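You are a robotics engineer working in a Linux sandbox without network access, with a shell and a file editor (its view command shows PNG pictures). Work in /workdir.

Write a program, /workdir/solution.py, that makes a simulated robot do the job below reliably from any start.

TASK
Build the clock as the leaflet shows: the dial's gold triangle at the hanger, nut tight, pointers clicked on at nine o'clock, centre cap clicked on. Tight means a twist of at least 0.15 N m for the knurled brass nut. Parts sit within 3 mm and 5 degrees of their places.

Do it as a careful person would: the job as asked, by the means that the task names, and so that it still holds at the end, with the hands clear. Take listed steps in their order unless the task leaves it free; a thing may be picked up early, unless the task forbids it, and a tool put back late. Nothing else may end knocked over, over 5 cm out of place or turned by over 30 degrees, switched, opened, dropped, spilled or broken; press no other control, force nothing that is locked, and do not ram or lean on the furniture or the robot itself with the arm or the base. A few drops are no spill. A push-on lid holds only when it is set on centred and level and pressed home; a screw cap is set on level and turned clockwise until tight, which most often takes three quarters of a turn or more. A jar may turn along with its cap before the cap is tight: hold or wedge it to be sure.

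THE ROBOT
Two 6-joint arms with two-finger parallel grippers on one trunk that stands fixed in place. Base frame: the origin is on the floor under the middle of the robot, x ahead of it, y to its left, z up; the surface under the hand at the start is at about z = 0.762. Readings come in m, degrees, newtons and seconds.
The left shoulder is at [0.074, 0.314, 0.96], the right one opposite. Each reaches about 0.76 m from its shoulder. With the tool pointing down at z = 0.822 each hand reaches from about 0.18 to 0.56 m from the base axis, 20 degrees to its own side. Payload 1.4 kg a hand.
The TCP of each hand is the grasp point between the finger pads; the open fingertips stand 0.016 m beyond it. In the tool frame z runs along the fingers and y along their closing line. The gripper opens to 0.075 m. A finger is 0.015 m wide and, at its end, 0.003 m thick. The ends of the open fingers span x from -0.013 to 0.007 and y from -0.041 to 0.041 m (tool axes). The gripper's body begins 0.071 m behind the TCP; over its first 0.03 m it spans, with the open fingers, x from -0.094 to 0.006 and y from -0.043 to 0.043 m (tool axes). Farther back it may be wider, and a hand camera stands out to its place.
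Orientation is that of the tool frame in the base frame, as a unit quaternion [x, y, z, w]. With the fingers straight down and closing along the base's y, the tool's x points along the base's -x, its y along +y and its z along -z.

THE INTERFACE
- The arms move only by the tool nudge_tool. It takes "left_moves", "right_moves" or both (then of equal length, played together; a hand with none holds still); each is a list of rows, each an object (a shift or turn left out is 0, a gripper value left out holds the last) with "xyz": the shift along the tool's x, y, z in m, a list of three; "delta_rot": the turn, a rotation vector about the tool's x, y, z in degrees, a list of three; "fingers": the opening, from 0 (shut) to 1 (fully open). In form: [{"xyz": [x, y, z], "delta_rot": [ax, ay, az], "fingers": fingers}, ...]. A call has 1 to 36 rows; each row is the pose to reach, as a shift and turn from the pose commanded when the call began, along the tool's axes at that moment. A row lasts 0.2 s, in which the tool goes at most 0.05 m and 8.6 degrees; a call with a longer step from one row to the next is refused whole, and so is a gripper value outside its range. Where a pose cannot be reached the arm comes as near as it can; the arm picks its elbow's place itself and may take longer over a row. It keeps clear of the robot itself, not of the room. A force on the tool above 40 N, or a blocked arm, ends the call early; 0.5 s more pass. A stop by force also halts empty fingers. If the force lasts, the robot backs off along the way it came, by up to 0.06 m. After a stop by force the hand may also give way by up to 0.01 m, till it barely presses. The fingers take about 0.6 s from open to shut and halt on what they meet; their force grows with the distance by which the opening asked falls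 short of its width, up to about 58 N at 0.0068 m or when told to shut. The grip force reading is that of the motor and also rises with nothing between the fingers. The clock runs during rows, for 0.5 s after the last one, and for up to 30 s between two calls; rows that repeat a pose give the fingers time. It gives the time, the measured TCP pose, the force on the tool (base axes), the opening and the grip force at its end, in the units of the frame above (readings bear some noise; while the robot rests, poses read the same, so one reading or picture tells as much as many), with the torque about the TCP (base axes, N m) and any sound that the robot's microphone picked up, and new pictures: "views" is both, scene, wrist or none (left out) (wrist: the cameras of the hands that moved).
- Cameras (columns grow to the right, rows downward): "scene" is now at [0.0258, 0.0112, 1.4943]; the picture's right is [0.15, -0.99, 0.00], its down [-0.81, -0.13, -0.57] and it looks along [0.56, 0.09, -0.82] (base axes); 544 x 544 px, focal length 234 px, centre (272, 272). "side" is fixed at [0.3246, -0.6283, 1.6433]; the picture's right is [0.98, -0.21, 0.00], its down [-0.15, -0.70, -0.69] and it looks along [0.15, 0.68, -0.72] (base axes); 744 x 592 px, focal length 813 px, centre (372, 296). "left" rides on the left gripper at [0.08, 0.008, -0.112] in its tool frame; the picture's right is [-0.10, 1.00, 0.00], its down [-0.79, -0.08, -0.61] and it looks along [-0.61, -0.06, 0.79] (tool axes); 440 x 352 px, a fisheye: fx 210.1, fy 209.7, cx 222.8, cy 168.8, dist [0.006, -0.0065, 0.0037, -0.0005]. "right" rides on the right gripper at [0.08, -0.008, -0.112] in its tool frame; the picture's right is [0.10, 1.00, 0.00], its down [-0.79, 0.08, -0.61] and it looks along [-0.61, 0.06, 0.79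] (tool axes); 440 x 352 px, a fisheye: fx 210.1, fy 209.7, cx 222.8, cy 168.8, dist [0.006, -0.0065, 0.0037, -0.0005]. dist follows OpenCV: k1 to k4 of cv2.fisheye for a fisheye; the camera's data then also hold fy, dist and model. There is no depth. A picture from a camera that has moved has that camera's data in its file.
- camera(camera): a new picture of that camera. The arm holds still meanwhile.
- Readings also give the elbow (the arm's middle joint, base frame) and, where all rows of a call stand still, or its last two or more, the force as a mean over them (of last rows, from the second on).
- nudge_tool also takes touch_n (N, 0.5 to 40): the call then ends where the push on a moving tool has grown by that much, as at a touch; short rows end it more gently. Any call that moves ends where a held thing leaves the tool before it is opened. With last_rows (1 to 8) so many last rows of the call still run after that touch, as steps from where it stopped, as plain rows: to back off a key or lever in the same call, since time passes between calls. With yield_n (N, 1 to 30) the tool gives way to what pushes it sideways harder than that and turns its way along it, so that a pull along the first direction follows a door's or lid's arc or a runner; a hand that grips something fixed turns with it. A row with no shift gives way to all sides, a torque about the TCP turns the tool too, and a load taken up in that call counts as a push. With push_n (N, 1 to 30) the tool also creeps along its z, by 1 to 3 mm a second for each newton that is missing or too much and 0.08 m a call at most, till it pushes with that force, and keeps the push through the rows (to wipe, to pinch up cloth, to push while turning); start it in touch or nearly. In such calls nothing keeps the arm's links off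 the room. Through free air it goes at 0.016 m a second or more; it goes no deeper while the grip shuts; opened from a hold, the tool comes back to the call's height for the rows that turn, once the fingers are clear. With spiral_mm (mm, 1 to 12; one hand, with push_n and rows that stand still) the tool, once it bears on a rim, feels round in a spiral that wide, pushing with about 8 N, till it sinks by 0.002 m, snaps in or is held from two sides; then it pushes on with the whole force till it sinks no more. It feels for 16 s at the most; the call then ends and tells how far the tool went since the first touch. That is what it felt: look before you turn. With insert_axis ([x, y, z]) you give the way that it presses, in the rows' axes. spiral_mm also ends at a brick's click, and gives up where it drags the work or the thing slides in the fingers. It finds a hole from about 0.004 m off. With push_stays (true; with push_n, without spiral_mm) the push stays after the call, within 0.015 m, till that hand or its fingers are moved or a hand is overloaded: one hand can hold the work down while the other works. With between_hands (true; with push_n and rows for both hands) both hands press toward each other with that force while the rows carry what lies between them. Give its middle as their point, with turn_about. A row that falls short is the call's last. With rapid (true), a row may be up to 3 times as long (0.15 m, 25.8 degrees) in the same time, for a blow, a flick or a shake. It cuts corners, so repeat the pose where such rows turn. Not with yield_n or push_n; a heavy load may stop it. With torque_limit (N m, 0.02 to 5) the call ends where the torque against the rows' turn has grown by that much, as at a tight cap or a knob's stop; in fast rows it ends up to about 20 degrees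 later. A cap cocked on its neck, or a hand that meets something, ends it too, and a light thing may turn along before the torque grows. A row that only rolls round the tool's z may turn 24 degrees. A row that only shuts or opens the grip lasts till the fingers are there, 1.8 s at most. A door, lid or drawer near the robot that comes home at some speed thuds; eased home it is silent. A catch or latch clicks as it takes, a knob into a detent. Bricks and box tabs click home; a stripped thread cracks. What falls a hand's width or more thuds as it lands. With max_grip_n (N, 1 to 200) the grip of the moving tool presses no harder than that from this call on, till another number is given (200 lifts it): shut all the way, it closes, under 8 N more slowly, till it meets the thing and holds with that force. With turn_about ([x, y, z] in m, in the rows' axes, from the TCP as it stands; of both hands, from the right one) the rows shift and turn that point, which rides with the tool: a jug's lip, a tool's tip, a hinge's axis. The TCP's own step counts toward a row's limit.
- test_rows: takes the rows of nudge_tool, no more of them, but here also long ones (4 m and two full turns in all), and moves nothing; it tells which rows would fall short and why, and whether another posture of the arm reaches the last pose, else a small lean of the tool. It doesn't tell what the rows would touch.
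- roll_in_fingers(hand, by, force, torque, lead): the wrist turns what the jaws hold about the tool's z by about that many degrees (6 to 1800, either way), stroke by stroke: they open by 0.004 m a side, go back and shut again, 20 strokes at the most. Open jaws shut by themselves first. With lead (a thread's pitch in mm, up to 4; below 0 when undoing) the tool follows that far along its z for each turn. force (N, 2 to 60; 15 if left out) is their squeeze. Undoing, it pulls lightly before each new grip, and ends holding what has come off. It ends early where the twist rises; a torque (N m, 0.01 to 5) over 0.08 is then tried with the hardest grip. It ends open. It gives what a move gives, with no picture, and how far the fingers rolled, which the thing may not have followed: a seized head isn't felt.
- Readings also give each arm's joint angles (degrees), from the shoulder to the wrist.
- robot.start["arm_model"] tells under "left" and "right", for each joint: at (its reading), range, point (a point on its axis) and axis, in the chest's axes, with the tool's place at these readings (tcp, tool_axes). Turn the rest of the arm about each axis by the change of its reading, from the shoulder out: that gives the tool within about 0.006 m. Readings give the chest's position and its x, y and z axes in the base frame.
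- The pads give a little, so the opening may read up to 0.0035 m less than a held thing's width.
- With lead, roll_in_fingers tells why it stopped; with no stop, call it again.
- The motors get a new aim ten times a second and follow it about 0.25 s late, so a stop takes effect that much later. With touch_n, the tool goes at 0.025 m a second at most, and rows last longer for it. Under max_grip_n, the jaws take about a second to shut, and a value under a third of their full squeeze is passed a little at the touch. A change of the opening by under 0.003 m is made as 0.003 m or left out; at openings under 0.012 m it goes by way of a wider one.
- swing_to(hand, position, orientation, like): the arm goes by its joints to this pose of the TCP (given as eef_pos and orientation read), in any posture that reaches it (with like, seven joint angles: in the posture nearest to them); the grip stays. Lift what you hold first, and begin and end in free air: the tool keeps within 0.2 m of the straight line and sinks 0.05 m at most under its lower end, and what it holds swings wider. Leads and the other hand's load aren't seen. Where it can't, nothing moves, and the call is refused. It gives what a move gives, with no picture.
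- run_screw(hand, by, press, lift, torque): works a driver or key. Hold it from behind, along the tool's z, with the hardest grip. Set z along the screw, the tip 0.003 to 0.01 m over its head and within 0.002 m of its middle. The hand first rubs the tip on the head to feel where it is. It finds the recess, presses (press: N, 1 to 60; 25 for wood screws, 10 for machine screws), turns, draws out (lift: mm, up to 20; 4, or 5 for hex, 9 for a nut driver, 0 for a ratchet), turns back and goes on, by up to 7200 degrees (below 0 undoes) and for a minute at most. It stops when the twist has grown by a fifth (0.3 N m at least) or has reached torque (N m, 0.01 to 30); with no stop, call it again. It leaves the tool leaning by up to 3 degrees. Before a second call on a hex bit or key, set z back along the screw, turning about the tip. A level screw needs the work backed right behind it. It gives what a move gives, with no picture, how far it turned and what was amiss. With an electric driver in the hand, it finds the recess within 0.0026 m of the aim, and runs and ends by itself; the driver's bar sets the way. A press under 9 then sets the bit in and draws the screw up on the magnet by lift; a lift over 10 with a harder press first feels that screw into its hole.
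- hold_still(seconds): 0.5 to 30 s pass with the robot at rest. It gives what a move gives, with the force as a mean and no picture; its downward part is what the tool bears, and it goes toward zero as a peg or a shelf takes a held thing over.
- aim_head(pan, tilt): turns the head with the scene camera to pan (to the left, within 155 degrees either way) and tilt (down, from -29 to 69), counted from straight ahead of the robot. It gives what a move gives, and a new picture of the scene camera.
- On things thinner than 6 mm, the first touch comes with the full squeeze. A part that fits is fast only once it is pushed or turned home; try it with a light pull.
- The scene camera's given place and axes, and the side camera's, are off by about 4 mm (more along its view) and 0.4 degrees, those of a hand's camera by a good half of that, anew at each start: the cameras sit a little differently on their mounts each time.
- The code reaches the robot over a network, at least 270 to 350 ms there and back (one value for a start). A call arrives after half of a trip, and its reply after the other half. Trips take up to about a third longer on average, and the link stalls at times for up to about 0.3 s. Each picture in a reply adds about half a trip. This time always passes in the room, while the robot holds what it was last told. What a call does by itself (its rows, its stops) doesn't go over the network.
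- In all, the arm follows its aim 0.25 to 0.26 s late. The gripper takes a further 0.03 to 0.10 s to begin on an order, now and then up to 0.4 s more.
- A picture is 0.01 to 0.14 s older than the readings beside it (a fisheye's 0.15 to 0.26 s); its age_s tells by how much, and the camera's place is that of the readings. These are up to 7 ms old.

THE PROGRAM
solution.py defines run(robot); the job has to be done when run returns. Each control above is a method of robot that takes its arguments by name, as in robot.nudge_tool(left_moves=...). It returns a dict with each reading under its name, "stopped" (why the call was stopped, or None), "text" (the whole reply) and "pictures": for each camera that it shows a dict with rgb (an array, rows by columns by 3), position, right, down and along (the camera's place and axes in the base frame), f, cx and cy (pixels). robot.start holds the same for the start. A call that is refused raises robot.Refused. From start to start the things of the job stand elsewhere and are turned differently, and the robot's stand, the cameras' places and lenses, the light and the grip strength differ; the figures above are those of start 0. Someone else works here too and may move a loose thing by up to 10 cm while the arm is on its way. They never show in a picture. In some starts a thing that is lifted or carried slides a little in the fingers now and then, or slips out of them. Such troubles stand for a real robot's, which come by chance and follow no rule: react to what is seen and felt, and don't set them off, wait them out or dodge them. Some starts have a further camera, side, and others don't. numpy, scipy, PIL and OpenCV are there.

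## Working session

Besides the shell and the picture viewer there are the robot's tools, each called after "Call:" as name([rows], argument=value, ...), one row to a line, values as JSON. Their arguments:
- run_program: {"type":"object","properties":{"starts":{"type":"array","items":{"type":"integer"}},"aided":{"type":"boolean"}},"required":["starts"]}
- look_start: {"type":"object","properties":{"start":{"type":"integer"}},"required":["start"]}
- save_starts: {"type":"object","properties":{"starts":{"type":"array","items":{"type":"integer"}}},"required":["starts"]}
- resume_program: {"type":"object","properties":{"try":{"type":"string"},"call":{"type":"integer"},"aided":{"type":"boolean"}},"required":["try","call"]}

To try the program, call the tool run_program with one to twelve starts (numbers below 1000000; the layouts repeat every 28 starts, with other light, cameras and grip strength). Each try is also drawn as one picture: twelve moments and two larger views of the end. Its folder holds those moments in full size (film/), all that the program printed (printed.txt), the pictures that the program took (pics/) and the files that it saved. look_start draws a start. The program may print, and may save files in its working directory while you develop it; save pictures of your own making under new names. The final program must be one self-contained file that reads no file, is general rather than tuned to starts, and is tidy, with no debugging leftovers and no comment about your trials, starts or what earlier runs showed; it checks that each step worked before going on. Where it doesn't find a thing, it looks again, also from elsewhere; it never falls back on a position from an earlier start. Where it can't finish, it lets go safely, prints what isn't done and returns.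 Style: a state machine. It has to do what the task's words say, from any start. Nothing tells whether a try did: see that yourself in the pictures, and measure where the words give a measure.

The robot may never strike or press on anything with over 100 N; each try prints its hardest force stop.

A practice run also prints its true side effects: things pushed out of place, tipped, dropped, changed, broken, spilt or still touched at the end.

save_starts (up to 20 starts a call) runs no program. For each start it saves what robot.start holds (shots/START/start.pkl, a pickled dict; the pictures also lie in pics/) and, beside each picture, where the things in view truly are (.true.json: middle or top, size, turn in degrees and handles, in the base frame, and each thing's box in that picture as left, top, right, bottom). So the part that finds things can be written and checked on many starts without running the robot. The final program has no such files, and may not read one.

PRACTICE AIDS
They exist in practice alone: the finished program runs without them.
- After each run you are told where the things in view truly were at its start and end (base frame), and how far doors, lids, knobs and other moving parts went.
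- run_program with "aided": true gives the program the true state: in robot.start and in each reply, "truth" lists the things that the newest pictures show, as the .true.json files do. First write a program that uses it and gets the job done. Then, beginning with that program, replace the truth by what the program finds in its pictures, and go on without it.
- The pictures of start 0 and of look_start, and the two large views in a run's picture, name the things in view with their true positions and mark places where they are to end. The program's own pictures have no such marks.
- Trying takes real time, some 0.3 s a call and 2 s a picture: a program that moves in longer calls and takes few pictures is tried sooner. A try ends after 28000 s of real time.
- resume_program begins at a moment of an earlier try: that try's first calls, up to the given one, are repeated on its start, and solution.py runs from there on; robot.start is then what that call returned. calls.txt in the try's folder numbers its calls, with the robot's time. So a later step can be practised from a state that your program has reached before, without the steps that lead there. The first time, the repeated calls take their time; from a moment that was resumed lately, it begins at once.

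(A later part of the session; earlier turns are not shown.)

```bash
cd /workdir; cat src/09_job2.py
```

```text
class Job(Moves):
    """The state machine. Each state is a method that returns the name of the next one."""

    def run(self):
        state = 'survey'
        while state:
            try:
                state = self.step(state)
            except (Trouble, self.world.robot.Refused) as trouble:
                print(f'{self.name}: {trouble}')
                self.tries[self.name] += 1
                if state in ('give_up', 'finish'):
                    state = 'report'
                else:
                    state = 'recover' if self.tries[self.name] <= 5 else 'give_up'

    def step(self, state):
        return getattr(self, state)()

    # ---- beginning

    def survey(self):
        self.find(PATCHES)
        self.world.tie(self.world.hanger, self.clock, 0)
        return 'calibrate'

    def calibrate(self):
        """Finds each camera's place on its hand from the open fingers over the bare bench."""
        for arm in self.world.arms:
            for y, azimuth in ((0.17, -25), (0.12, -45), (0.22, -10)):
                arm.glide(frame([0.27, y * arm.sign, 0.84], lean(azimuth * arm.sign, -25)), FULL_OPENING)
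                bodies, guess = arm.bodies(), inv(arm.camera)
                fit = Fit(arm.shoot(), bodies[:4], guess, placed(bodies[4:], guess), belief(0.003, 0.23),
                          pivot=ORIGIN, reaches=(10, 7, 4, 3, 2, 2))
                if fit.share > 0.6:
                    arm.camera = inv(fit.pose)
                    break
            else:
                raise NotSeen(f'the {arm.side} fingers do not show clearly')
            self.park(arm)
        return 'choose'

    def choose(self):
        """Takes the work up where the next part stands."""
        if not self.todo:
            return 'finish'
        if self.arm and self.arm.part:
            return 'watch' if self.name == 'dial' else 'thread'
        if self.holder is None:
            return 'search'
        if self.threaded:
            return {'dial': 'turn_dial', 'nut': 'run_down_nut'}.get(self.name, 'inspect')
        return 'fetch_dial' if self.name == 'dial' else 'fetch'

    def done(self):
        print(f'{self.todo.pop(0)}: done')
        self.world.clicked = False
        return 'choose'

    # ---- the small parts

    def fetch(self):
        world, name, part, holder = self.world, self.name, self.part, self.holder
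        arm = max(world.arms, key=self.plan)
        score, tilt, azimuth, at_shaft = self.plan(arm)
        if score == -np.inf:
            raise OutOfReach('neither hand can get at it')
        hold = max(part.hold, 0.0008) if self.astray else part.hold

        def goal(height):
            return pinch(holder.place(name)[:3, 3] + (hold + height) * UP, azimuth, tilt)

        def look():
            world.sight(arm, holder, learn=False)

        self.take_over(arm)
        arm.glide(aloft(goal(0)), part.width + 0.02)
        world.sight(arm, holder, span=9)
        _, tilt, azimuth, at_shaft = max(self.plan(arm), (-1e3, tilt, azimuth, at_shaft))
        if part.angle is not None and over_blade(heading(holder.place(name)) - azimuth):
            hold += 0.0008
        shown = []
        for height, step, span in ((0.045, 0.02, 3), (0.016, 0.012, 0), (0.003, 0.004, 0)):
            arm.move(goal(height), step=step)
            shot, fit = world.sight(arm, holder, span)
            shown.append(holder.share_of(name, fit))
            if self.astray:
                _, share, pose = self.measure_loose(arm, shot, holder.place(name))
                if share > 0.5:
                    holder.parts[name], shown[-1] = inv(holder.pose) @ pose, share
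        if max(shown) < 0.4:
            self.miss()
        arm.servo(CORNER, apply(goal(0), CORNER), look, azimuth, (0.0008, 0.0007, 0.0007))
        arm.play([arm.command] * 6, 0, max_grip_n=part.grip)
        look()
        seated = self.threaded and holder.parts[name][2, 3] < part.seat + 0.003
        self.pick_up(arm, inv(arm.pose) @ holder.place(name))
        self.grasp = tilt, at_shaft
        if seated and part.angle is not None:
            self.turn(arm, arm.pose, at_shaft - azimuth)
            return 'align'
        arm.move(shifted(arm.pose, 0.03 * UP), step=0.004)
        self.check_load(arm, arm.shoot())
        return 'thread'

    def thread(self):
        world, arm, part = self.world, self.arm, self.part
        tilt, azimuth = self.grasp

        def goal(height):
            R = lean(azimuth, tilt)
            if part.angle is not None:
                R = about_z(np.clip(self.off_its_hour(frame(R=R) @ arm.load), -leeway, leeway)) @ R
            return frame(self.on_shaft(height) - R @ arm.load[:3, 3], R)

        def look(closely=False):
            shot, _ = world.sight(arm, self.clock, learn=False)
            if closely or not self.holds(arm):
                self.check_load(arm, shot)

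        for leeway in (20, 10, 5, 0):    # how far the hand may turn to make up for a pointer's angle in it
            if arm.bend([aloft(goal(0))]) and arm.bend([goal(part.rest)]) > 42:
                break
        self.rise(arm)
        arm.glide(aloft(goal(0)))
        self.check_load(arm, world.sight(arm, self.clock, span=9)[0])
        for height, step in ((0.018, 0.012), (0.007, 0.004)):
            arm.move(goal(SHAFT_TOP + height), step=step)
            shot, _ = world.sight(arm, self.clock)
        self.check_load(arm, shot)
        self.centre_dial(arm, shot)
        self.lower(arm, look, UPRIGHT, doubt=(0.0012, 0.0005))
        if self.name in CLICKING:
            return 'press' if part.angle is None else 'align'
        return 'start_nut' if self.name == 'nut' else 'release'

    def align(self):
        """Turns a pointer to its hour; one that is far off or hard to see is set down, to be looked at from above."""
        arm = self.arm
        for _ in range(5):
            share = self.check_load(arm, self.world.sight(arm, self.clock, learn=False)[0])
            miss = self.off_its_hour(arm.pose @ arm.load)
            if abs(miss) > 12 or share < 0.65:
                break
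            if abs(miss) < 2:
                return 'press'
            self.turn(arm, arm.pose, miss)
        return 'release'

    def press(self):
        """Presses the held part home, as hard as the pads' friction allows."""
        self.bear_down(self.arm, self.arm.load[:3, 3], most=27)
        return 'release'

    def release(self):
        self.put_down(self.arm, self.part.rest if self.waiting else self.part.seat)
        self.let_go(self.arm, lift=0.03)
        return 'inspect'

    def inspect(self):
        """Checks the part where it was left; one that is not home yet is pushed or taken up again."""
        part = self.part
        self.lay(self.clock.parts[self.name][2, 3], heading(self.clock.parts[self.name]))
        pose = self.survey_part(self.arm)
        high = pose[2, 3] > part.seat + 0.003
        askew = 0 if part.angle is None else abs(self.off_its_hour(self.clock.pose @ pose))
        self.lay(pose[2, 3] if high else part.rest if self.waiting else part.seat, heading(pose))
        if self.world.clicked and (high or askew > 5):
            self.faults.append(f'the {self.name} has clicked on out of place')
        if self.world.clicked or not (high or self.waiting):
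            return 'done'
        self.count(f'fresh starts with the {self.name}', 6)
        return 'fetch' if high or askew > 3 else 'push'

    def push(self):
        """Pushes a part home from above, with the fingertips on either side of the shaft."""
        top = self.on_shaft(self.part.rest + max(solid.starts[:, 2].max() for solid in SHAPES[self.name]))

        def post(arm, tilt, height):
            R = lean(arm.radial(top), tilt)
            return frame(top + height * UP - R @ CORNER, R)

        def look():
            self.world.sight(arm, self.clock, learn=False)

        def ease(arm, tilt):
            return min(arm.bend([aloft(post(arm, tilt, 0))]) and arm.bend([post(arm, tilt, 0)]), 52) - 0.5 * tilt

        arm, tilt = max(product(self.world.arms, range(24, 49, 3)), key=lambda choice: ease(*choice))
        self.take_over(arm)
        arm.glide(aloft(post(arm, tilt, 0)), 2 * self.part.bore + 0.002)
        self.world.sight(arm, self.clock, span=9)
        for height in (0.016, 0.003):
            arm.move(post(arm, tilt, height), step=0.004)
            look()
        arm.servo(CORNER, top + 0.001 * UP, look, arm.radial(top), (0.0008, 0.0007, 0.001))
        self.bear_down(arm, CORNER, most=36)
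        arm.move(shifted(arm.pose, 0.03 * UP), step=0.005)
        return 'inspect'

    # ---- the dial

    def fetch_dial(self):
        world, arm, board = self.world, self.world.left, self.board

        def goal(back, up):
            centre = apply(board.place('dial'), DIAL_THICKNESS / 2 * UP)
            return shifted(edgewise(centre, azimuth, 10), up * UP - back * toward(azimuth))

        if self.holder is not board or board.parts['dial'][2, 3] < self.part.home[2, 3] - 0.006:
            raise OutOfReach('it can be taken by its rim only from its stand')
        for azimuth in range(-6 * abs(self.variation), -80, -3):
            if arm.bend([goal(0.04, 0.09), goal(0.04, 0.01), goal(0, 0), goal(0, 0.1)], margin=8 + 3 * self.variation):
                break
        self.take_over(arm)
        arm.glide(goal(0.04, 0.09), 0.032)
        world.sight(arm, board, span=9)
        for back, up, step in ((0.04, 0.012, 0.02), (0.02, 0.003, 0.012), (0, 0.002, 0.006)):
            arm.move(goal(back, up), step=step)
            world.sight(arm, board)
        start = arm.pose
        for opening, up in ((0.022, 0.003), (0.014, 0.006), (0, 0.008)):
            arm.move(shifted(start, up * UP), opening, strain=0, max_grip_n=self.part.grip)
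            arm.play([arm.command] * 3, opening)
        self.pick_up(arm, inv(edgewise(DIAL_THICKNESS / 2 * UP, 0, 0)))
        arm.move(shifted(arm.pose, 0.03 * UP), step=0.006)
        arm.move(shifted(start, 0.1 * UP))
        return 'watch'

    def watch(self):
        """Stations the right camera over the clock: the hand that holds the dial sees only its edge."""
        world = self.world
        self.overlook(world.right, back=0.06, height=0.125)
        world.sight(world.right, self.clock, span=9)
        world.sight(world.right, self.clock)
        world.tie(world.hanger, self.clock, 0)
        return 'thread_dial'

    def thread_dial(self):
        arm, observer, part = self.world.left, self.world.right, self.part

        def goal(height):
            R = edgewise(ORIGIN, azimuth, dip)[:3, :3]
            return frame(self.on_shaft(height) - R @ arm.load[:3, 3], R)

        def look(closely=False):
            if not self.holds(arm):
                raise Trouble('it has left the fingers')
            expected = arm.pose @ arm.load
            arm.bias[:3] += (self.see_dial(observer, expected, 2 * closely) - expected)[:3, 3]

        for dip, azimuth in ((dip, azimuth) for dip in range(3, 13) for azimuth in range(-90, -40, 3)):
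            low = goal(part.seat)
            if arm.bend([goal(SHAFT_TOP + 0.025), low, shifted(low, -0.045 * low[:3, 2])]):
                break
        arm.glide(goal(SHAFT_TOP + 0.025))
        arm.load = inv(arm.pose) @ self.see_dial(observer, arm.pose @ arm.load, span=5)
        for height, step in ((0.014, 0.008), (0.006, 0.004)):
            arm.move(goal(SHAFT_TOP + height), step=step)
            look()
        self.lower(arm, look, SIDEWAYS, doubt=(0.0012, 0.0012))
        self.note_dial(frame(self.on_shaft(part.seat), about_z(heading(arm.pose @ arm.load))))
        self.withdraw(arm)
        self.note_dial(self.see_dial(observer, self.clock.place('dial')))
        return 'turn_dial'

    def turn_dial(self):
        """Rubs the dial round till its triangle is at the hanger."""
        arm = self.arm
        self.take_over(arm)
        angle, lost = self.read_dial(arm), 0
        for _ in range(8):
            miss = DIAL_LEAD - angle
            if abs(miss) < 1.6:
                break
            by = np.clip(miss + lost * np.sign(miss), -60, 60) / np.interp(abs(miss), (5, 15), (1, 1.2))
            self.rub(arm, by)
            before, angle = angle, self.read_dial(arm)
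            lost = np.clip((lost + np.sign(by) * (by + before - angle)) / 2, 0, 4) if abs(by) < 15 else 0
        if self.name == 'dial' and abs(angle) > 4:
            raise Trouble('it does not turn to the hanger')
        self.find_shaft(arm)
        return 'done' if self.name == 'dial' else 'run_down_nut'

    # ---- the nut

    def start_nut(self):
        self.put_down(self.arm, self.part.rest)
        self.turn(self.arm, self.arm.pose, -12)
        self.let_go(self.arm, lift=0.03)
        return 'run_down_nut'

    def run_down_nut(self):
        """Spins the nut down with a light grip; a dial that has crept is set right while it is still free."""
        first, last = self.go_to_nut()
        while (gap := self.clock.parts['nut'][2, 3] - self.part.seat) > 0.0003:
            self.count('strokes', 90)
            self.stroke(first, last, grip=18)
            if gap < 0.0009 and self.dial_angle < -1.2:
                return 'turn_dial'
        return 'tighten'

    def tighten(self):
        """Turns the nut in small steps with a hard grip; it is tight once a fresh grip meets its twist at once."""
        _, first, last = self.strokes
        met = None
        for _ in range(14):
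            before, met = met, self.stroke(first, last, grip=48, steps=int((first - last) / 7))
            if before and met and met <= 3:
                return 'check_nut'
        raise Trouble('it does not get tight')

    def check_nut(self):
        self.world.loosen(self.clock, 0.0002, 1)
        self.find_shaft(self.arm)
        if self.survey_part(self.arm)[2, 3] > self.part.seat + 0.002 or abs(self.dial_angle) > 4.3:
            return 'undo_nut'
        return 'done'

    def undo_nut(self):
        """Frees the dial, or a nut that has jammed, by most of a turn."""
        self.count('loosenings', 2)
        first, last = self.go_to_nut()
        for _ in range(int(300 / (first - last - 15)) + 1):
            self.stroke(last + 15, first, grip=50)
        return 'turn_dial'

    # ---- trouble, and the end

    def recover(self):
        """Gets the hand clear and looks round afresh, so that the work can be taken up where it stands."""
        arm = self.arm
        if arm is None:
            return 'survey'
        arm.relax()
        if arm.part and self.holds(arm):
            self.rise(arm)
            return 'choose'
        if arm.part:
            self.lost_at = apply(arm.pose, arm.load[:3, 3])
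            place = apply(inv(self.clock.pose), self.lost_at)
            if np.hypot(*place[:2]) < 0.005 and place[2] < SHAFT_TOP:
                self.put_down(arm, self.part.rest)
        self.withdraw(arm)
        arm.bias[:] = 0
        if self.holder is not self.clock:
            self.find({self.board.name: BOARD_PATCHES + [DIAL_PATCH] * ('dial' in self.board.parts)}, again=True)
        return 'choose'

    def search(self):
        """Looks for a missing part: where it was lost, then over its board, over the clock and all round them."""
        places = [self.lost_at, self.board.pose[:3, 3], self.shaft]
        places += [self.lost_at + 0.13 * toward(azimuth) for azimuth in (180, 90, -90, 0)]
        for place in places:
            poses = [found.pose for _, found in self.spot(place, 10 * self.variation - 15)]
            # One picture leaves the distance open, so a find has to stay put when it is seen from another side.
            pairs = self.spot(poses[0][:3, 3], 10 * self.variation + 20, poses) if poses else []
            if pairs:
                _, found = min(pairs, key=lambda pair: np.linalg.norm((pair[1].pose - pair[0])[:3, 3]))
                self.note_part(found.pose)
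                return 'choose'
        raise NotSeen('it cannot be found')

    def give_up(self):
        """Sets a held part back where it was taken from."""
        arm = self.arm
        if arm is None:
            return 'finish'
        if arm.part and self.holds(arm):
            holder, pose = self.taken_at
            self.rise(arm)
            arm.glide(aloft(holder.pose @ pose))
            with suppress(NotSeen):
                self.world.sight(arm, holder, span=9)
            arm.move(shifted(holder.pose @ pose, 0.003 * UP), step=0.006)
        self.withdraw(arm)
        return 'finish'

    def finish(self):
        for arm in self.world.arms:
            self.park(arm)
        return 'report'

    def report(self):
        lacking = self.faults + [f'the {name} is not fitted' for name in self.todo]
        print(f'Not done: {"; ".join(lacking)}.' if lacking else 'The clock is built.')


def run(robot):
    Job(robot).run()
```

```bash
cd /workdir; cat solution.py; cat sol_dev037.py; cat dev.py
```

```text
import sys
sys.path.insert(0,'/workdir')
from clock import *
np.set_printoptions(precision=2,suppress=True,linewidth=200)
def run(robot):
    j=Job(robot); w=j.world; a=w.right
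    for x in w.arms: j.park(x)
    B=frame([.47,-.21,.93],lean(50,43)); S=frame([.515,.10,.93],lean(44,42)); P=frame([.37,.22,.80],lean(60,42))
    def probe(tag):
        q=a.q.copy(); out=[]
        for s in(1,-1):
            a.play([q-s*3.0]*2+[q+s*(k/2) for k in range(-4,8)]+[q+s*3.5]*2); out.append(a.command-a.q)
        a.play([q]*3)
        print(tag,'cen',(out[0]+out[1])/2,'band',(out[0]-out[1])/2)
    def sync():
        w.call('swing_to',hand='right',position=a.aim[:3,3].tolist(),orientation=Rotation.from_matrix(a.aim[:3,:3]).as_quat().tolist(),like=np.insert(a.command,2,0).tolist())
    def go(T): a.centre[:]=0; a.band=FRICTION.copy(); a.glide(T,0)
    go(B); probe('B0'); go(S); probe('S0')
    rng=np.random.default_rng(0); at=a.link
    for i in range(50):
        d=np.zeros(6); d[[0,1,3]]=rng.choice([-1,0,1],3)*[1.0,2.8,1.8]
        a.play([at,at+d,at])
    probe('S pulsed'); go(B); probe('B pulsed')
    sync(); probe('B synced')
    go(shifted(P,.1*UP)); a.move(shifted(P,-.03*UP),step=.005); a.move(shifted(P,-.05*UP),step=.002)
    at=a.link
    for f in(6,11,15,18):
        try: a.play([at+a.strain_for(f*(0.15*toward(60)-UP),CORNER)]*3)
        except Trouble as e: print('trouble',e)
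    print('z',a.pose[2,3],'strain',a.command-a.q); a.play([at]*3); a.move(shifted(P,.15*UP))
    go(B); probe('B pressed'); sync(); probe('B synced')
    for i in range(3): go(S); go(B)
    probe('B glided'); sync(); probe('B synced')
import sys
sys.path.insert(0,'/workdir')
import dev
def run(robot):
    dev.go(robot,verbose=True,limit=6500)
"""dev harness: logs, overlays, pickles"""
import sys,pickle,glob,time,traceback,os
sys.path.insert(0,'/workdir')
import clock as C
from clock import *
np.set_printoptions(precision=1,suppress=True,linewidth=190)
S=dict(calls=0,job=None,verbose=False,draw=True,stop=None,reply=None,pics=0)
import builtins
say=builtins.print
def print(*a,**k):
    if not S.get('file'): return say(*a)
    with open('log.txt','a') as f: say(*a,file=f)
def both(*a): print(*a); S.get('file') and not str(a[0]).endswith(': done') and say(*a)
C.print=both
def mm(x): return np.r_[x[:3]*1e3,np.degrees(x[3:])]
def wrapm(cls,name):
    def deco(f):
        old=getattr(cls,name)
        setattr(cls,name,lambda self,*a,**k:f(old,self,*a,**k))
    return deco
C.World.__getstate__=lambda s:{k:v for k,v in s.__dict__.items() if k!='robot'}
_ids={id(s):(n,i) for n,ss in list(SHAPES.items())+[('SHAFT',SHAFT)] for i,s in enumerate(ss)}
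class P(pickle.Pickler):
    def persistent_id(s,o): return _ids.get(id(o)) if isinstance(o,Solid) else None
class U(pickle.Unpickler):
    def persistent_load(s,p): return (SHAFT if p[0]=='SHAFT' else SHAPES[p[0]])[p[1]]
@wrapm(C.World,'call')
def _(old,w,control,**k):
    r=old(w,control,**k); S['calls']+=1
    if r.get('pictures'): S['pics']+=1
    if 'clock' in r: S['reply']=r
    if r.get('truth'): S['truth']={**S.get('truth',{}),**{t['name']:(S['calls'],t) for t in r['truth']}}
    if r.get('stopped'): print('   STOP',S['calls'],r['stopped'])
    if r.get('heard'): print('   HEARD',S['calls'],r['heard'])
    for key in r:
        if key not in w.robot.start and key not in('stopped','pictures','truth') and 'allow' not in key and 'mean' not in key and 'so far' not in key and 'camera' not in key and 'taken' not in key and key!='heard': print('   +',S['calls'],key,r[key])
    return r
def truth(*names):
    for n,(c,t) in S.get('truth',{}).items():
        if any(x in n for x in names) and c>=S['calls']-1 and 'board' not in n and 'centre' in t: print('      T',n[-12:],np.array(t['centre'])*1e3,'yaw',t.get('yaw'),'tilt',t.get('tilt'),t.get('foot_top_z'))
def overlay(shot,fit,tag,others=()):
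    if not S['draw']: return
    s=2; im=cv2.resize(shot.rgb,None,fx=s,fy=s,interpolation=cv2.INTER_CUBIC).clip(0,255).astype(np.uint8)
    if hasattr(fit,'points'):
        for u,g in zip(shot.project(apply(fit.pose,fit.points)),fit.found): cv2.circle(im,tuple(np.round((u+.5)*s-.5).astype(int)),1,(0,255,0) if g else (255,0,0),-1)
    cv2.imwrite(f'd{S["calls"]:04d}_{tag}.jpg',im[:,:,::-1],[1,80])
@wrapm(C.Fit,'__init__')
def _(old,f,shot,*a,**k): old(f,shot,*a,**k); S['fit']=f
@wrapm(C.World,'sight')
def _(old,w,arm,thing,span=0,learn=True):
    before=inv(thing.pose)@arm.pose
    try: shot,fit=old(w,arm,thing,span,learn)
    except NotSeen: overlay(S['shot'],S['fit'],'FAIL'); raise
    if learn or fit.share<.6: overlay(shot,fit,thing.name.split()[0])
    if learn or fit.share<.6: print(f'   sight {S["calls"]} {arm.side[0]} {thing.name[:5]} {fit.share:.2f} n{len(fit.found)} jump',mm(twist(inv(thing.pose)@arm.pose,before)))
    if learn and thing.dots() is not None:
        print('      dial %.1f'%heading(inv(w.hanger.pose)@w.clock.pose),'tri %.1f %.2f'%triangle_angle(shot,fit.pose@thing.parts['dial']),'dots',(fit.owners<0).sum()//2,(fit.found&(fit.owners<0)).sum()//2,'| T',*['%s %s %s %s'%(k,S['truth'][n][1].get('yaw'),S['truth'][n][1].get('tilt'),np.array(S['truth'][n][1]['centre'])*1e3) for k,n in(('d','poured clock dial'),('n','knurled brass nut'),('w','brass washer'),('m','clock movement')) if S.get('truth',{}).get(n,(0,))[0]==S['calls']])
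    return shot,fit
@wrapm(C.Arm,'shoot')
def _(old,a): S['shot']=old(a); return S['shot']
@wrapm(C.World,'measure')
def _(old,w,arm,shot,solids,pose,*a,**k):
    r=old(w,arm,shot,solids,pose,*a,**k); _,share,T=r
    if S.get('quiet'): S['last']=S.get('last',[])+[(r,S['fit'],pose)]; return r
    n=_ids[id(solids[0])][0]
    if S.get('mute'):
        S['cands'].append((share,T[:3,3]*1e3,heading(T),1e3*np.linalg.norm(twist(T,pose)[:3]),S['fit']))
    elif n!='dial' or 'dots' in k:
        overlay(shot,S['fit'],'m_'+n.split()[0]); X=inv(w.clock.pose)@T
        if n!='dial' or not S.get('inpulse'): print(f'   measure {S["calls"]} {n} {share:.2f} n{len(S["fit"].found)} d',mm(twist(T,pose)),'at',X[:3,3]*1e3,'hd %.1f sl %.1f'%(heading(X),slant(X))); truth({'cap':'centre cap','nut':'brass nut'}.get(n,n))
    return r
def report(j,arm,shot,r,n,t0):
    _,fit,pose=next(x for x in S['last'] if x[0].pose is r); k=len(S['last']); pose=t0
    if n=='dial' and S.get('inpulse') and fit.share>.65: return
    overlay(shot,fit,'m_'+n.split()[0]); X=inv(j.clock.pose)@r
    print(f'   measure {S["calls"]} {n} {fit.share:.2f} n{len(fit.found)} d',mm(twist(r,pose)),'at',X[:3,3]*1e3,'hd %.1f sl %.1f'%(heading(X),slant(X)),'k',k); truth({'cap':'centre cap','nut':'brass nut'}.get(n,n))
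@wrapm(C.Moves,'find_part')
def _(old,j,arm,shot,guess,*a):
    S['quiet']=1; S['last']=[]
    try: r=old(j,arm,shot,guess,*a)
    finally: S['quiet']=0
    report(j,arm,shot,r.pose,j.name,guess); return r
@wrapm(C.Moves,'see_dial')
def _(old,j,arm,guess,span=0):
    S['quiet']=1; S['last']=[]
    try: r=old(j,arm,guess,span)
    except NotSeen: overlay(S['shot'],S['fit'],'FAIL'); raise
    finally: S['quiet']=0
    report(j,arm,S['shot'],r,'dial',guess); S['fit']=next(x for x in S['last'] if x[0].pose is r)[1]; return r
@wrapm(C.Arm,'pulse')
def _(old,a,shift,az,point,look,joints):
    p0=apply(a.pose,point); S['inpulse']=1
    try: old(a,shift,az,point,look,joints)
    finally: S['inpulse']=0
    p=apply(a.pose,point); F=about_z(az); sh=a.world.clock.pose[:3,3]
    if S['verbose']: print('      pulse',S['calls'],'want',shift*1e3,'got',(p-p0)@F*1e3,*(('at',(p-sh)@F*1e3) if np.linalg.norm((p-sh)[:2])<.03 else ()),'kick',np.round(a.kicks[joints][:,list(joints)].ravel()*100).astype(int),'%.2f'%S['fit'].share)
@wrapm(C.Arm,'servo')
def _(old,a,point,goal,look,az,*b,**k):
    c=S['calls']; e=(goal-apply(a.pose,point))@about_z(az)*1e3
    try: old(a,point,goal,look,az,*b,**k)
    finally: print('   servo',(S['calls']-c)//2,'err',e,'->',(goal-apply(a.pose,point))@about_z(az)*1e3,'J3 %.0f'%a.q[2])
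@wrapm(C.Moves,'lower')
def _(old,j,arm,*a,**k):
    c=S['calls']
    try: old(j,arm,*a,**k)
    finally: X=inv(j.clock.pose)@arm.pose@arm.load; print('   lowered',j.name,(S['calls']-c)//2,X[:3,3]*1e3,'hd %.1f'%heading(X),'q',arm.q,arm.side,'open %.1f'%(arm.opening*1e3))
@wrapm(C.Moves,'sink')
def _(old,j,aim,where,*a):
    r=old(j,aim,where,*a); print('   sink aim',aim*1e3,'end',where()*1e3,'touches',len(r)); truth({'cap':'centre cap','nut':'brass nut'}.get(j.name,j.name)); return r
@wrapm(C.Arm,'play')
def _(old,a,*b,**k):
    try: old(a,*b,**k)
    finally:
        if S.get('bear'): print('      press',S['calls'],'F',np.array(S['reply'][a.side+'_force']),'strain',a.command-a.q,'open %.1f'%(a.opening*1e3))
@wrapm(C.Moves,'bear_down')
def _(old,j,arm,point,most):
    if S['state']=='press' and j.name[:3] in S.get('push',''): return
    S['bear']=1
    try: old(j,arm,point,most)
    finally: S['bear']=0
@wrapm(C.Arm,'glide')
def _(old,a,goal,*b,**k):
    j=S['job']; u=S.get('drop',{}).get(j.name[:3])
    if S['state']=='thread' and u is not None:
        del S['drop'][j.name[:3]]; old(a,shifted(a.pose,twist(goal,a.pose)*u)); w=a.opening
        a.relax(w+.01,rows=4); a.relax(0,rows=5); print('   DROPPED at',apply(a.pose,a.load[:3,3])*1e3); raise Stopped('emulated drop')
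    old(a,goal,*b,**k)
@wrapm(C.Moves,'plan')
def _(old,j,arm):
    r=old(j,arm)
    if r[0]>-1e3 and r!=S.get('plan'): print('   plan',arm.side,np.array(r))
    S['plan']=r; return r
@wrapm(C.Moves,'spot')
def _(old,j,place,swing,guesses=None):
    S['mute']=1; S['cands']=[]
    try: r=old(j,place,swing,guesses)
    finally: S['mute']=0
    c=sorted(S['cands'],key=lambda c:-c[0])[:4]; print('   spot',S['calls'],place*1e3,len(S['cands']),len(r),*['%.2f %s %.0f d%.1f |'%x[:4] for x in c]); truth({'cap':'centre cap','nut':'brass nut'}.get(j.name,j.name))
    if c: overlay(S['shot'],c[0][4],'search')
    return r
@wrapm(C.Moves,'note_part')
def _(old,j,pose): old(j,pose); print('   FOUND',j.name,pose[:3,3]*1e3,'hd %.0f'%heading(pose),'on',j.holder.name,'astray',j.astray)
@wrapm(C.Moves,'go_to_nut')
def _(old,j): r=old(j); print('   sweep',j.arm.side,np.array(j.strokes)); return r
@wrapm(C.Moves,'rub')
def _(old,j,arm,by): print('   rub %.1f from %.1f'%(by,j.dial_angle)); old(j,arm,by)
@wrapm(C.Thing,'share_of')
def _(old,t,n,fit): r=old(t,n,fit); print('      shown %.2f'%r); return r
@wrapm(C.Moves,'find')
def _(old,j,wanted,**k):
    old(j,wanted,**k)
    for n in wanted: T=j.world.things[n].pose; print('   found',n,T[:3,3]*1e3,'%.0f'%heading(T))
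@wrapm(C.Moves,'turn')
def _(old,j,arm,start,by):
    t0=arm.torque[2]
    try: old(j,arm,start,by)
    finally: print('   stroke',S['calls'],'torque %.2f -> %.2f'%(t0,arm.torque[2]),'F',np.array(S['reply'][arm.side+'_force']),'grip',S['reply'][arm.side+'_grip_force'],'turn %.1f of %.1f'%(wrap(heading(arm.pose)-heading(start)),by),'open %.1f'%(arm.opening*1e3))
class Stop(Exception): pass
@wrapm(C.Job,'step')
def _(old,j,state):
    tag=state+'_'+j.name.split()[0]; S['job']=j; S['state']=state
    if S.pop('first',None): return S['begin']
    if state not in('choose','done'):
        with open(f'j{S["calls"]:04d}_{tag}.pkl','wb') as f: P(f).dump(j)
        print(f'== {tag} call {S["calls"]} pics {S["pics"]} t {S["reply"]["clock"] if S["reply"] else 0} real {time.time()-S["t0"]:.0f}')
    if S['stop'] and tag.startswith(S['stop']): raise Stop
    if time.time()-S['t0']>S.get('limit',1e9): raise Stop
    return old(j,state)
def load(run,call,robot=None):
    j=U(open(sorted(glob.glob(f'/workdir/runs/{run}*/j{call:04d}_*.pkl'),key=os.path.getmtime)[-1],'rb')).load(); j.world.robot=robot; S['calls']=call; return j
def go(robot,run=None,call=0,state=None,**k):
    S['file']=True; S.update(k); S['t0']=time.time()
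    j=load(run,call,robot) if run else Job(robot)
    if state: S['first']=True; S['begin']=state
    try: j.run()
    except Stop: pass
    except Exception: both(traceback.format_exc())
    both('END call',S['calls'],'pics',S['pics'],'real %.0f'%(time.time()-S['t0']),'cpu %.0f'%time.process_time()); return j
```

```bash
cd /workdir; cat mock.py; ls runs | tail -30
```

```text
"""kinematic mock: checks reach and python errors of the whole job on all layouts"""
import sys,pickle,time,types
import clock as C
from clock import *
np.set_printoptions(precision=0,suppress=True,linewidth=220)
lay=np.load('v/layout.npy')
class Robot:
    class Refused(Exception): pass
    def __init__(s,n):
        s.start=pickle.load(open(f'shots/{n}/start.pkl','rb')); s.r={k:v for k,v in s.start.items()}; s.l=lay[n%28]
        s.ch={d:Chain(s.start,d) for d in('left','right')}; s.q={d:np.array(s.start[d+'_joint angles'])[JOINTS] for d in s.ch}
        s.aim={d:frame(s.start[d+'_eef_pos'],Rotation.from_quat(s.start[d+'_orientation']).as_matrix()) for d in s.ch}; s.c=dict(s.q); s.n=0; s.notes=[]; s.dial=30.; s.turn=0; s.bear=0; s.hard=0; s.dropped=set(); s.rng=np.random.default_rng(n+SEED); s.empty=False
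    def nudge_tool(s,**k):
        s.n+=1; d='left' if 'left_moves' in k else 'right'; A=s.aim[d]; ch=s.ch[d]; r=dict(s.r,stopped=None); last=A; j=s.job; assert 0<len(k[d+'_moves'])<=36
        for row in k[d+'_moves']:
            T=A@frame(row['xyz'],rotation(np.radians(row['delta_rot']))); t=twist(T,last); last=T
            assert np.linalg.norm(t[:3])<=.05 and np.degrees(np.linalg.norm(t[3:]))<=8.6
            c=ch.inverse(T,s.c[d])
            if c is None or min((c-ch.low).min(),(ch.high-c).min())<-.01: s.notes.append(f'ROW! {s.state} {j.name} {d} {c}'); continue
            s.c[d]=c
            if not s.bear: s.q[d]=np.clip(s.q[d],c-FRICTION,c+FRICTION)
            if 'fingers' in row:
                w=row['fingers']*.075
                s.r[d+'_gripper_width']=w if w>0 or s.state=='turn_dial' else j.part.width-.001
            tip=apply(ch.pose(s.q[d]),CORNER); o=s.ch['left' if d=='right' else 'right'].pose(s.q['left' if d=='right' else 'right'])
            s.near=min(getattr(s,'near',9),np.linalg.norm(o[:3,3]-tip))
        s.aim[d]=last; r=s.put(d)
        if s.bear: s.bear+=1
        if s.bear>6 and s.state==('push' if PUSH else 'press'): r['heard']='snap'
        if s.state=='tighten': s.hard+=1; r[d+'_ft_torque']=[0,0,.3*(s.hard>30)]
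        if s.state=='thread' and j.name in DROP and j.name not in s.dropped:
            s.dropped.add(j.name); s.r[d+'_gripper_width']=r[d+'_gripper_width']=0; r['stopped']='left'
            for e in s.ch: s.aim[e]=s.ch[e].pose(s.q[e]); s.c[e]=s.q[e]
        return r
    def put(s,d):
        T=s.ch[d].pose(s.q[d]); s.r[d+'_eef_pos']=T[:3,3]; s.r[d+'_orientation']=Rotation.from_matrix(T[:3,:3]).as_quat(); s.r[d+'_joint angles']=np.insert(s.q[d],2,0); return dict(s.r,stopped=None)
    def camera(s,camera): return dict(s.r,stopped=None)
def find(j,wanted,again=False):
    for a in j.world.arms: j.park(a)
    l=j.world.robot.l
    for n,(x,y,a) in {'clock':(.53,l[1],0),'dial board':(l[2],l[1]+l[3],l[4]),'pointer board':(l[5],l[1]+l[6],l[7])}.items(): j.world.settle(j.world.things[n],frame([x,y,0],about_z(a)))
C.Moves.find=find
class F:
    share=1
    def __init__(s,shot,b,g,*a,**k): s.pose=g
C.Fit=F; C.Thing.share_of=lambda *a:1; C.Arm.shoot=lambda a:None
C.World.sight=lambda *a,**k:(None,F(None,None,np.eye(4)))
C.triangle_angle=lambda *a:(0,1)
import os
PUSH=os.environ.get('PUSH'); SEED=int(os.environ.get('SEED',0)); DROP=[n for n in PARTS if n[:3] in os.environ.get('DROP','')]
obear=C.Moves.bear_down
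def bear(j,*a,**k):
    j.world.robot.bear=1; obear(j,*a,**k); j.world.robot.bear=0
C.Moves.bear_down=bear
def likely(j,arm,shot):
    g=j.world.robot.rng; u=g.random()**2; p=(1-u)*(j.board.pose@j.part.home)[:3,3]+u*j.shaft+g.normal(size=3)*.025
    b=np.abs(apply(inv(j.board.pose),p)[:2]); r=np.hypot(*(p-j.shaft)[:2])
    p[2]=.828 if r<.07 and 'dial' in j.clock.parts else BOARD_TOP if (b<BOARD_HALF).all() else .74
    a=g.uniform(-180,180); j.world.robot.notes.append(f'[drop r{r*1e3:.0f} z{p[2]:.3f} {a:.0f}]'); return [frame(p,about_z(a))]
C.Moves.likely_poses=likely
C.World.measure=lambda w,arm,shot,solids,pose,*a,**k:Finding(9,1,pose)
C.Moves.see_dial=lambda j,arm,g,span=0: frame(g[:3,3],about_z(j.world.robot.dial))
def survey_part(j,arm): j.overlook(arm,20*j.variation,back=.01,height=.08); return j.clock.parts[j.name]
C.Moves.survey_part=survey_part
def pulse(a,shift,az,point,look,joints):
    r=a.world.robot; J=about_z(az).T@np.radians(a.jacobian(point)[:3]); m=list(joints); d=np.zeros(6); d[m]=np.linalg.solve(J[:,m],np.r_[shift,0][:3])
    r.q[a.side]=r.q[a.side]+d; a.read(r.put(a.side)); look()
    u=unit(J[:,m[1]]),unit(J[:,m[2]]); r.cond[r.state[:2]+r.job.name[:2]]=(a.side[0],round(a.q[2]),round(np.degrees(np.arccos(abs(u[0]@u[1])))))
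C.Arm.pulse=pulse
orub=C.Moves.rub
def rub(j,arm,by): orub(j,arm,by); j.world.robot.dial+=by*.9
C.Moves.rub=rub
ostep=C.Job.step
def step(j,st):
    r=j.world.robot; r.state=st
    if st=='tighten' and not r.turn and UNDO: r.turn=1; j.world.tie(j.clock,j.world.hanger,-5); r.dial=-5
    if st=='thread': r.notes.append(f'{j.name[:2]}:{j.arm.side[0]}{j.grasp[0]}/{j.grasp[1]:.0f}')
    if st=='tighten': r.notes.append(f'sw:{j.arm.side[0]}{np.array(j.strokes)}')
    return ostep(j,st)
C.Job.step=step
UNDO=os.environ.get('UNDO')
for n in map(int,sys.argv[1:]):
    r=Robot(n); r.cond={}; j=r.job=Job(r); out=[]; C.print=lambda x:out.append(x); t=time.time(); j.run()
    print(n,'y%.2f'%r.l[1],*[x for x in out if not x.endswith('done')],'calls',r.n,'near %.3f'%r.near,*dict.fromkeys(r.notes),'| minJ3',min(r.cond.items(),key=lambda x:x[1][1]),'cond',min(r.cond.items(),key=lambda x:x[1][2]),'%.0fs'%(time.time()-t),flush=True)
033_start0
034_start0
035_start0
036_start1
036_start12
036_start15
036_start16
036_start20
036_start24
036_start25
036_start27
036_start28
036_start4
036_start8
036_start9
037_start100
037_start101
037_start102
037_start103
037_start104
037_start105
037_start106
037_start107
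037_start108
037_start109
037_start110
037_start111
038_start103
038_start109
039_start103
```

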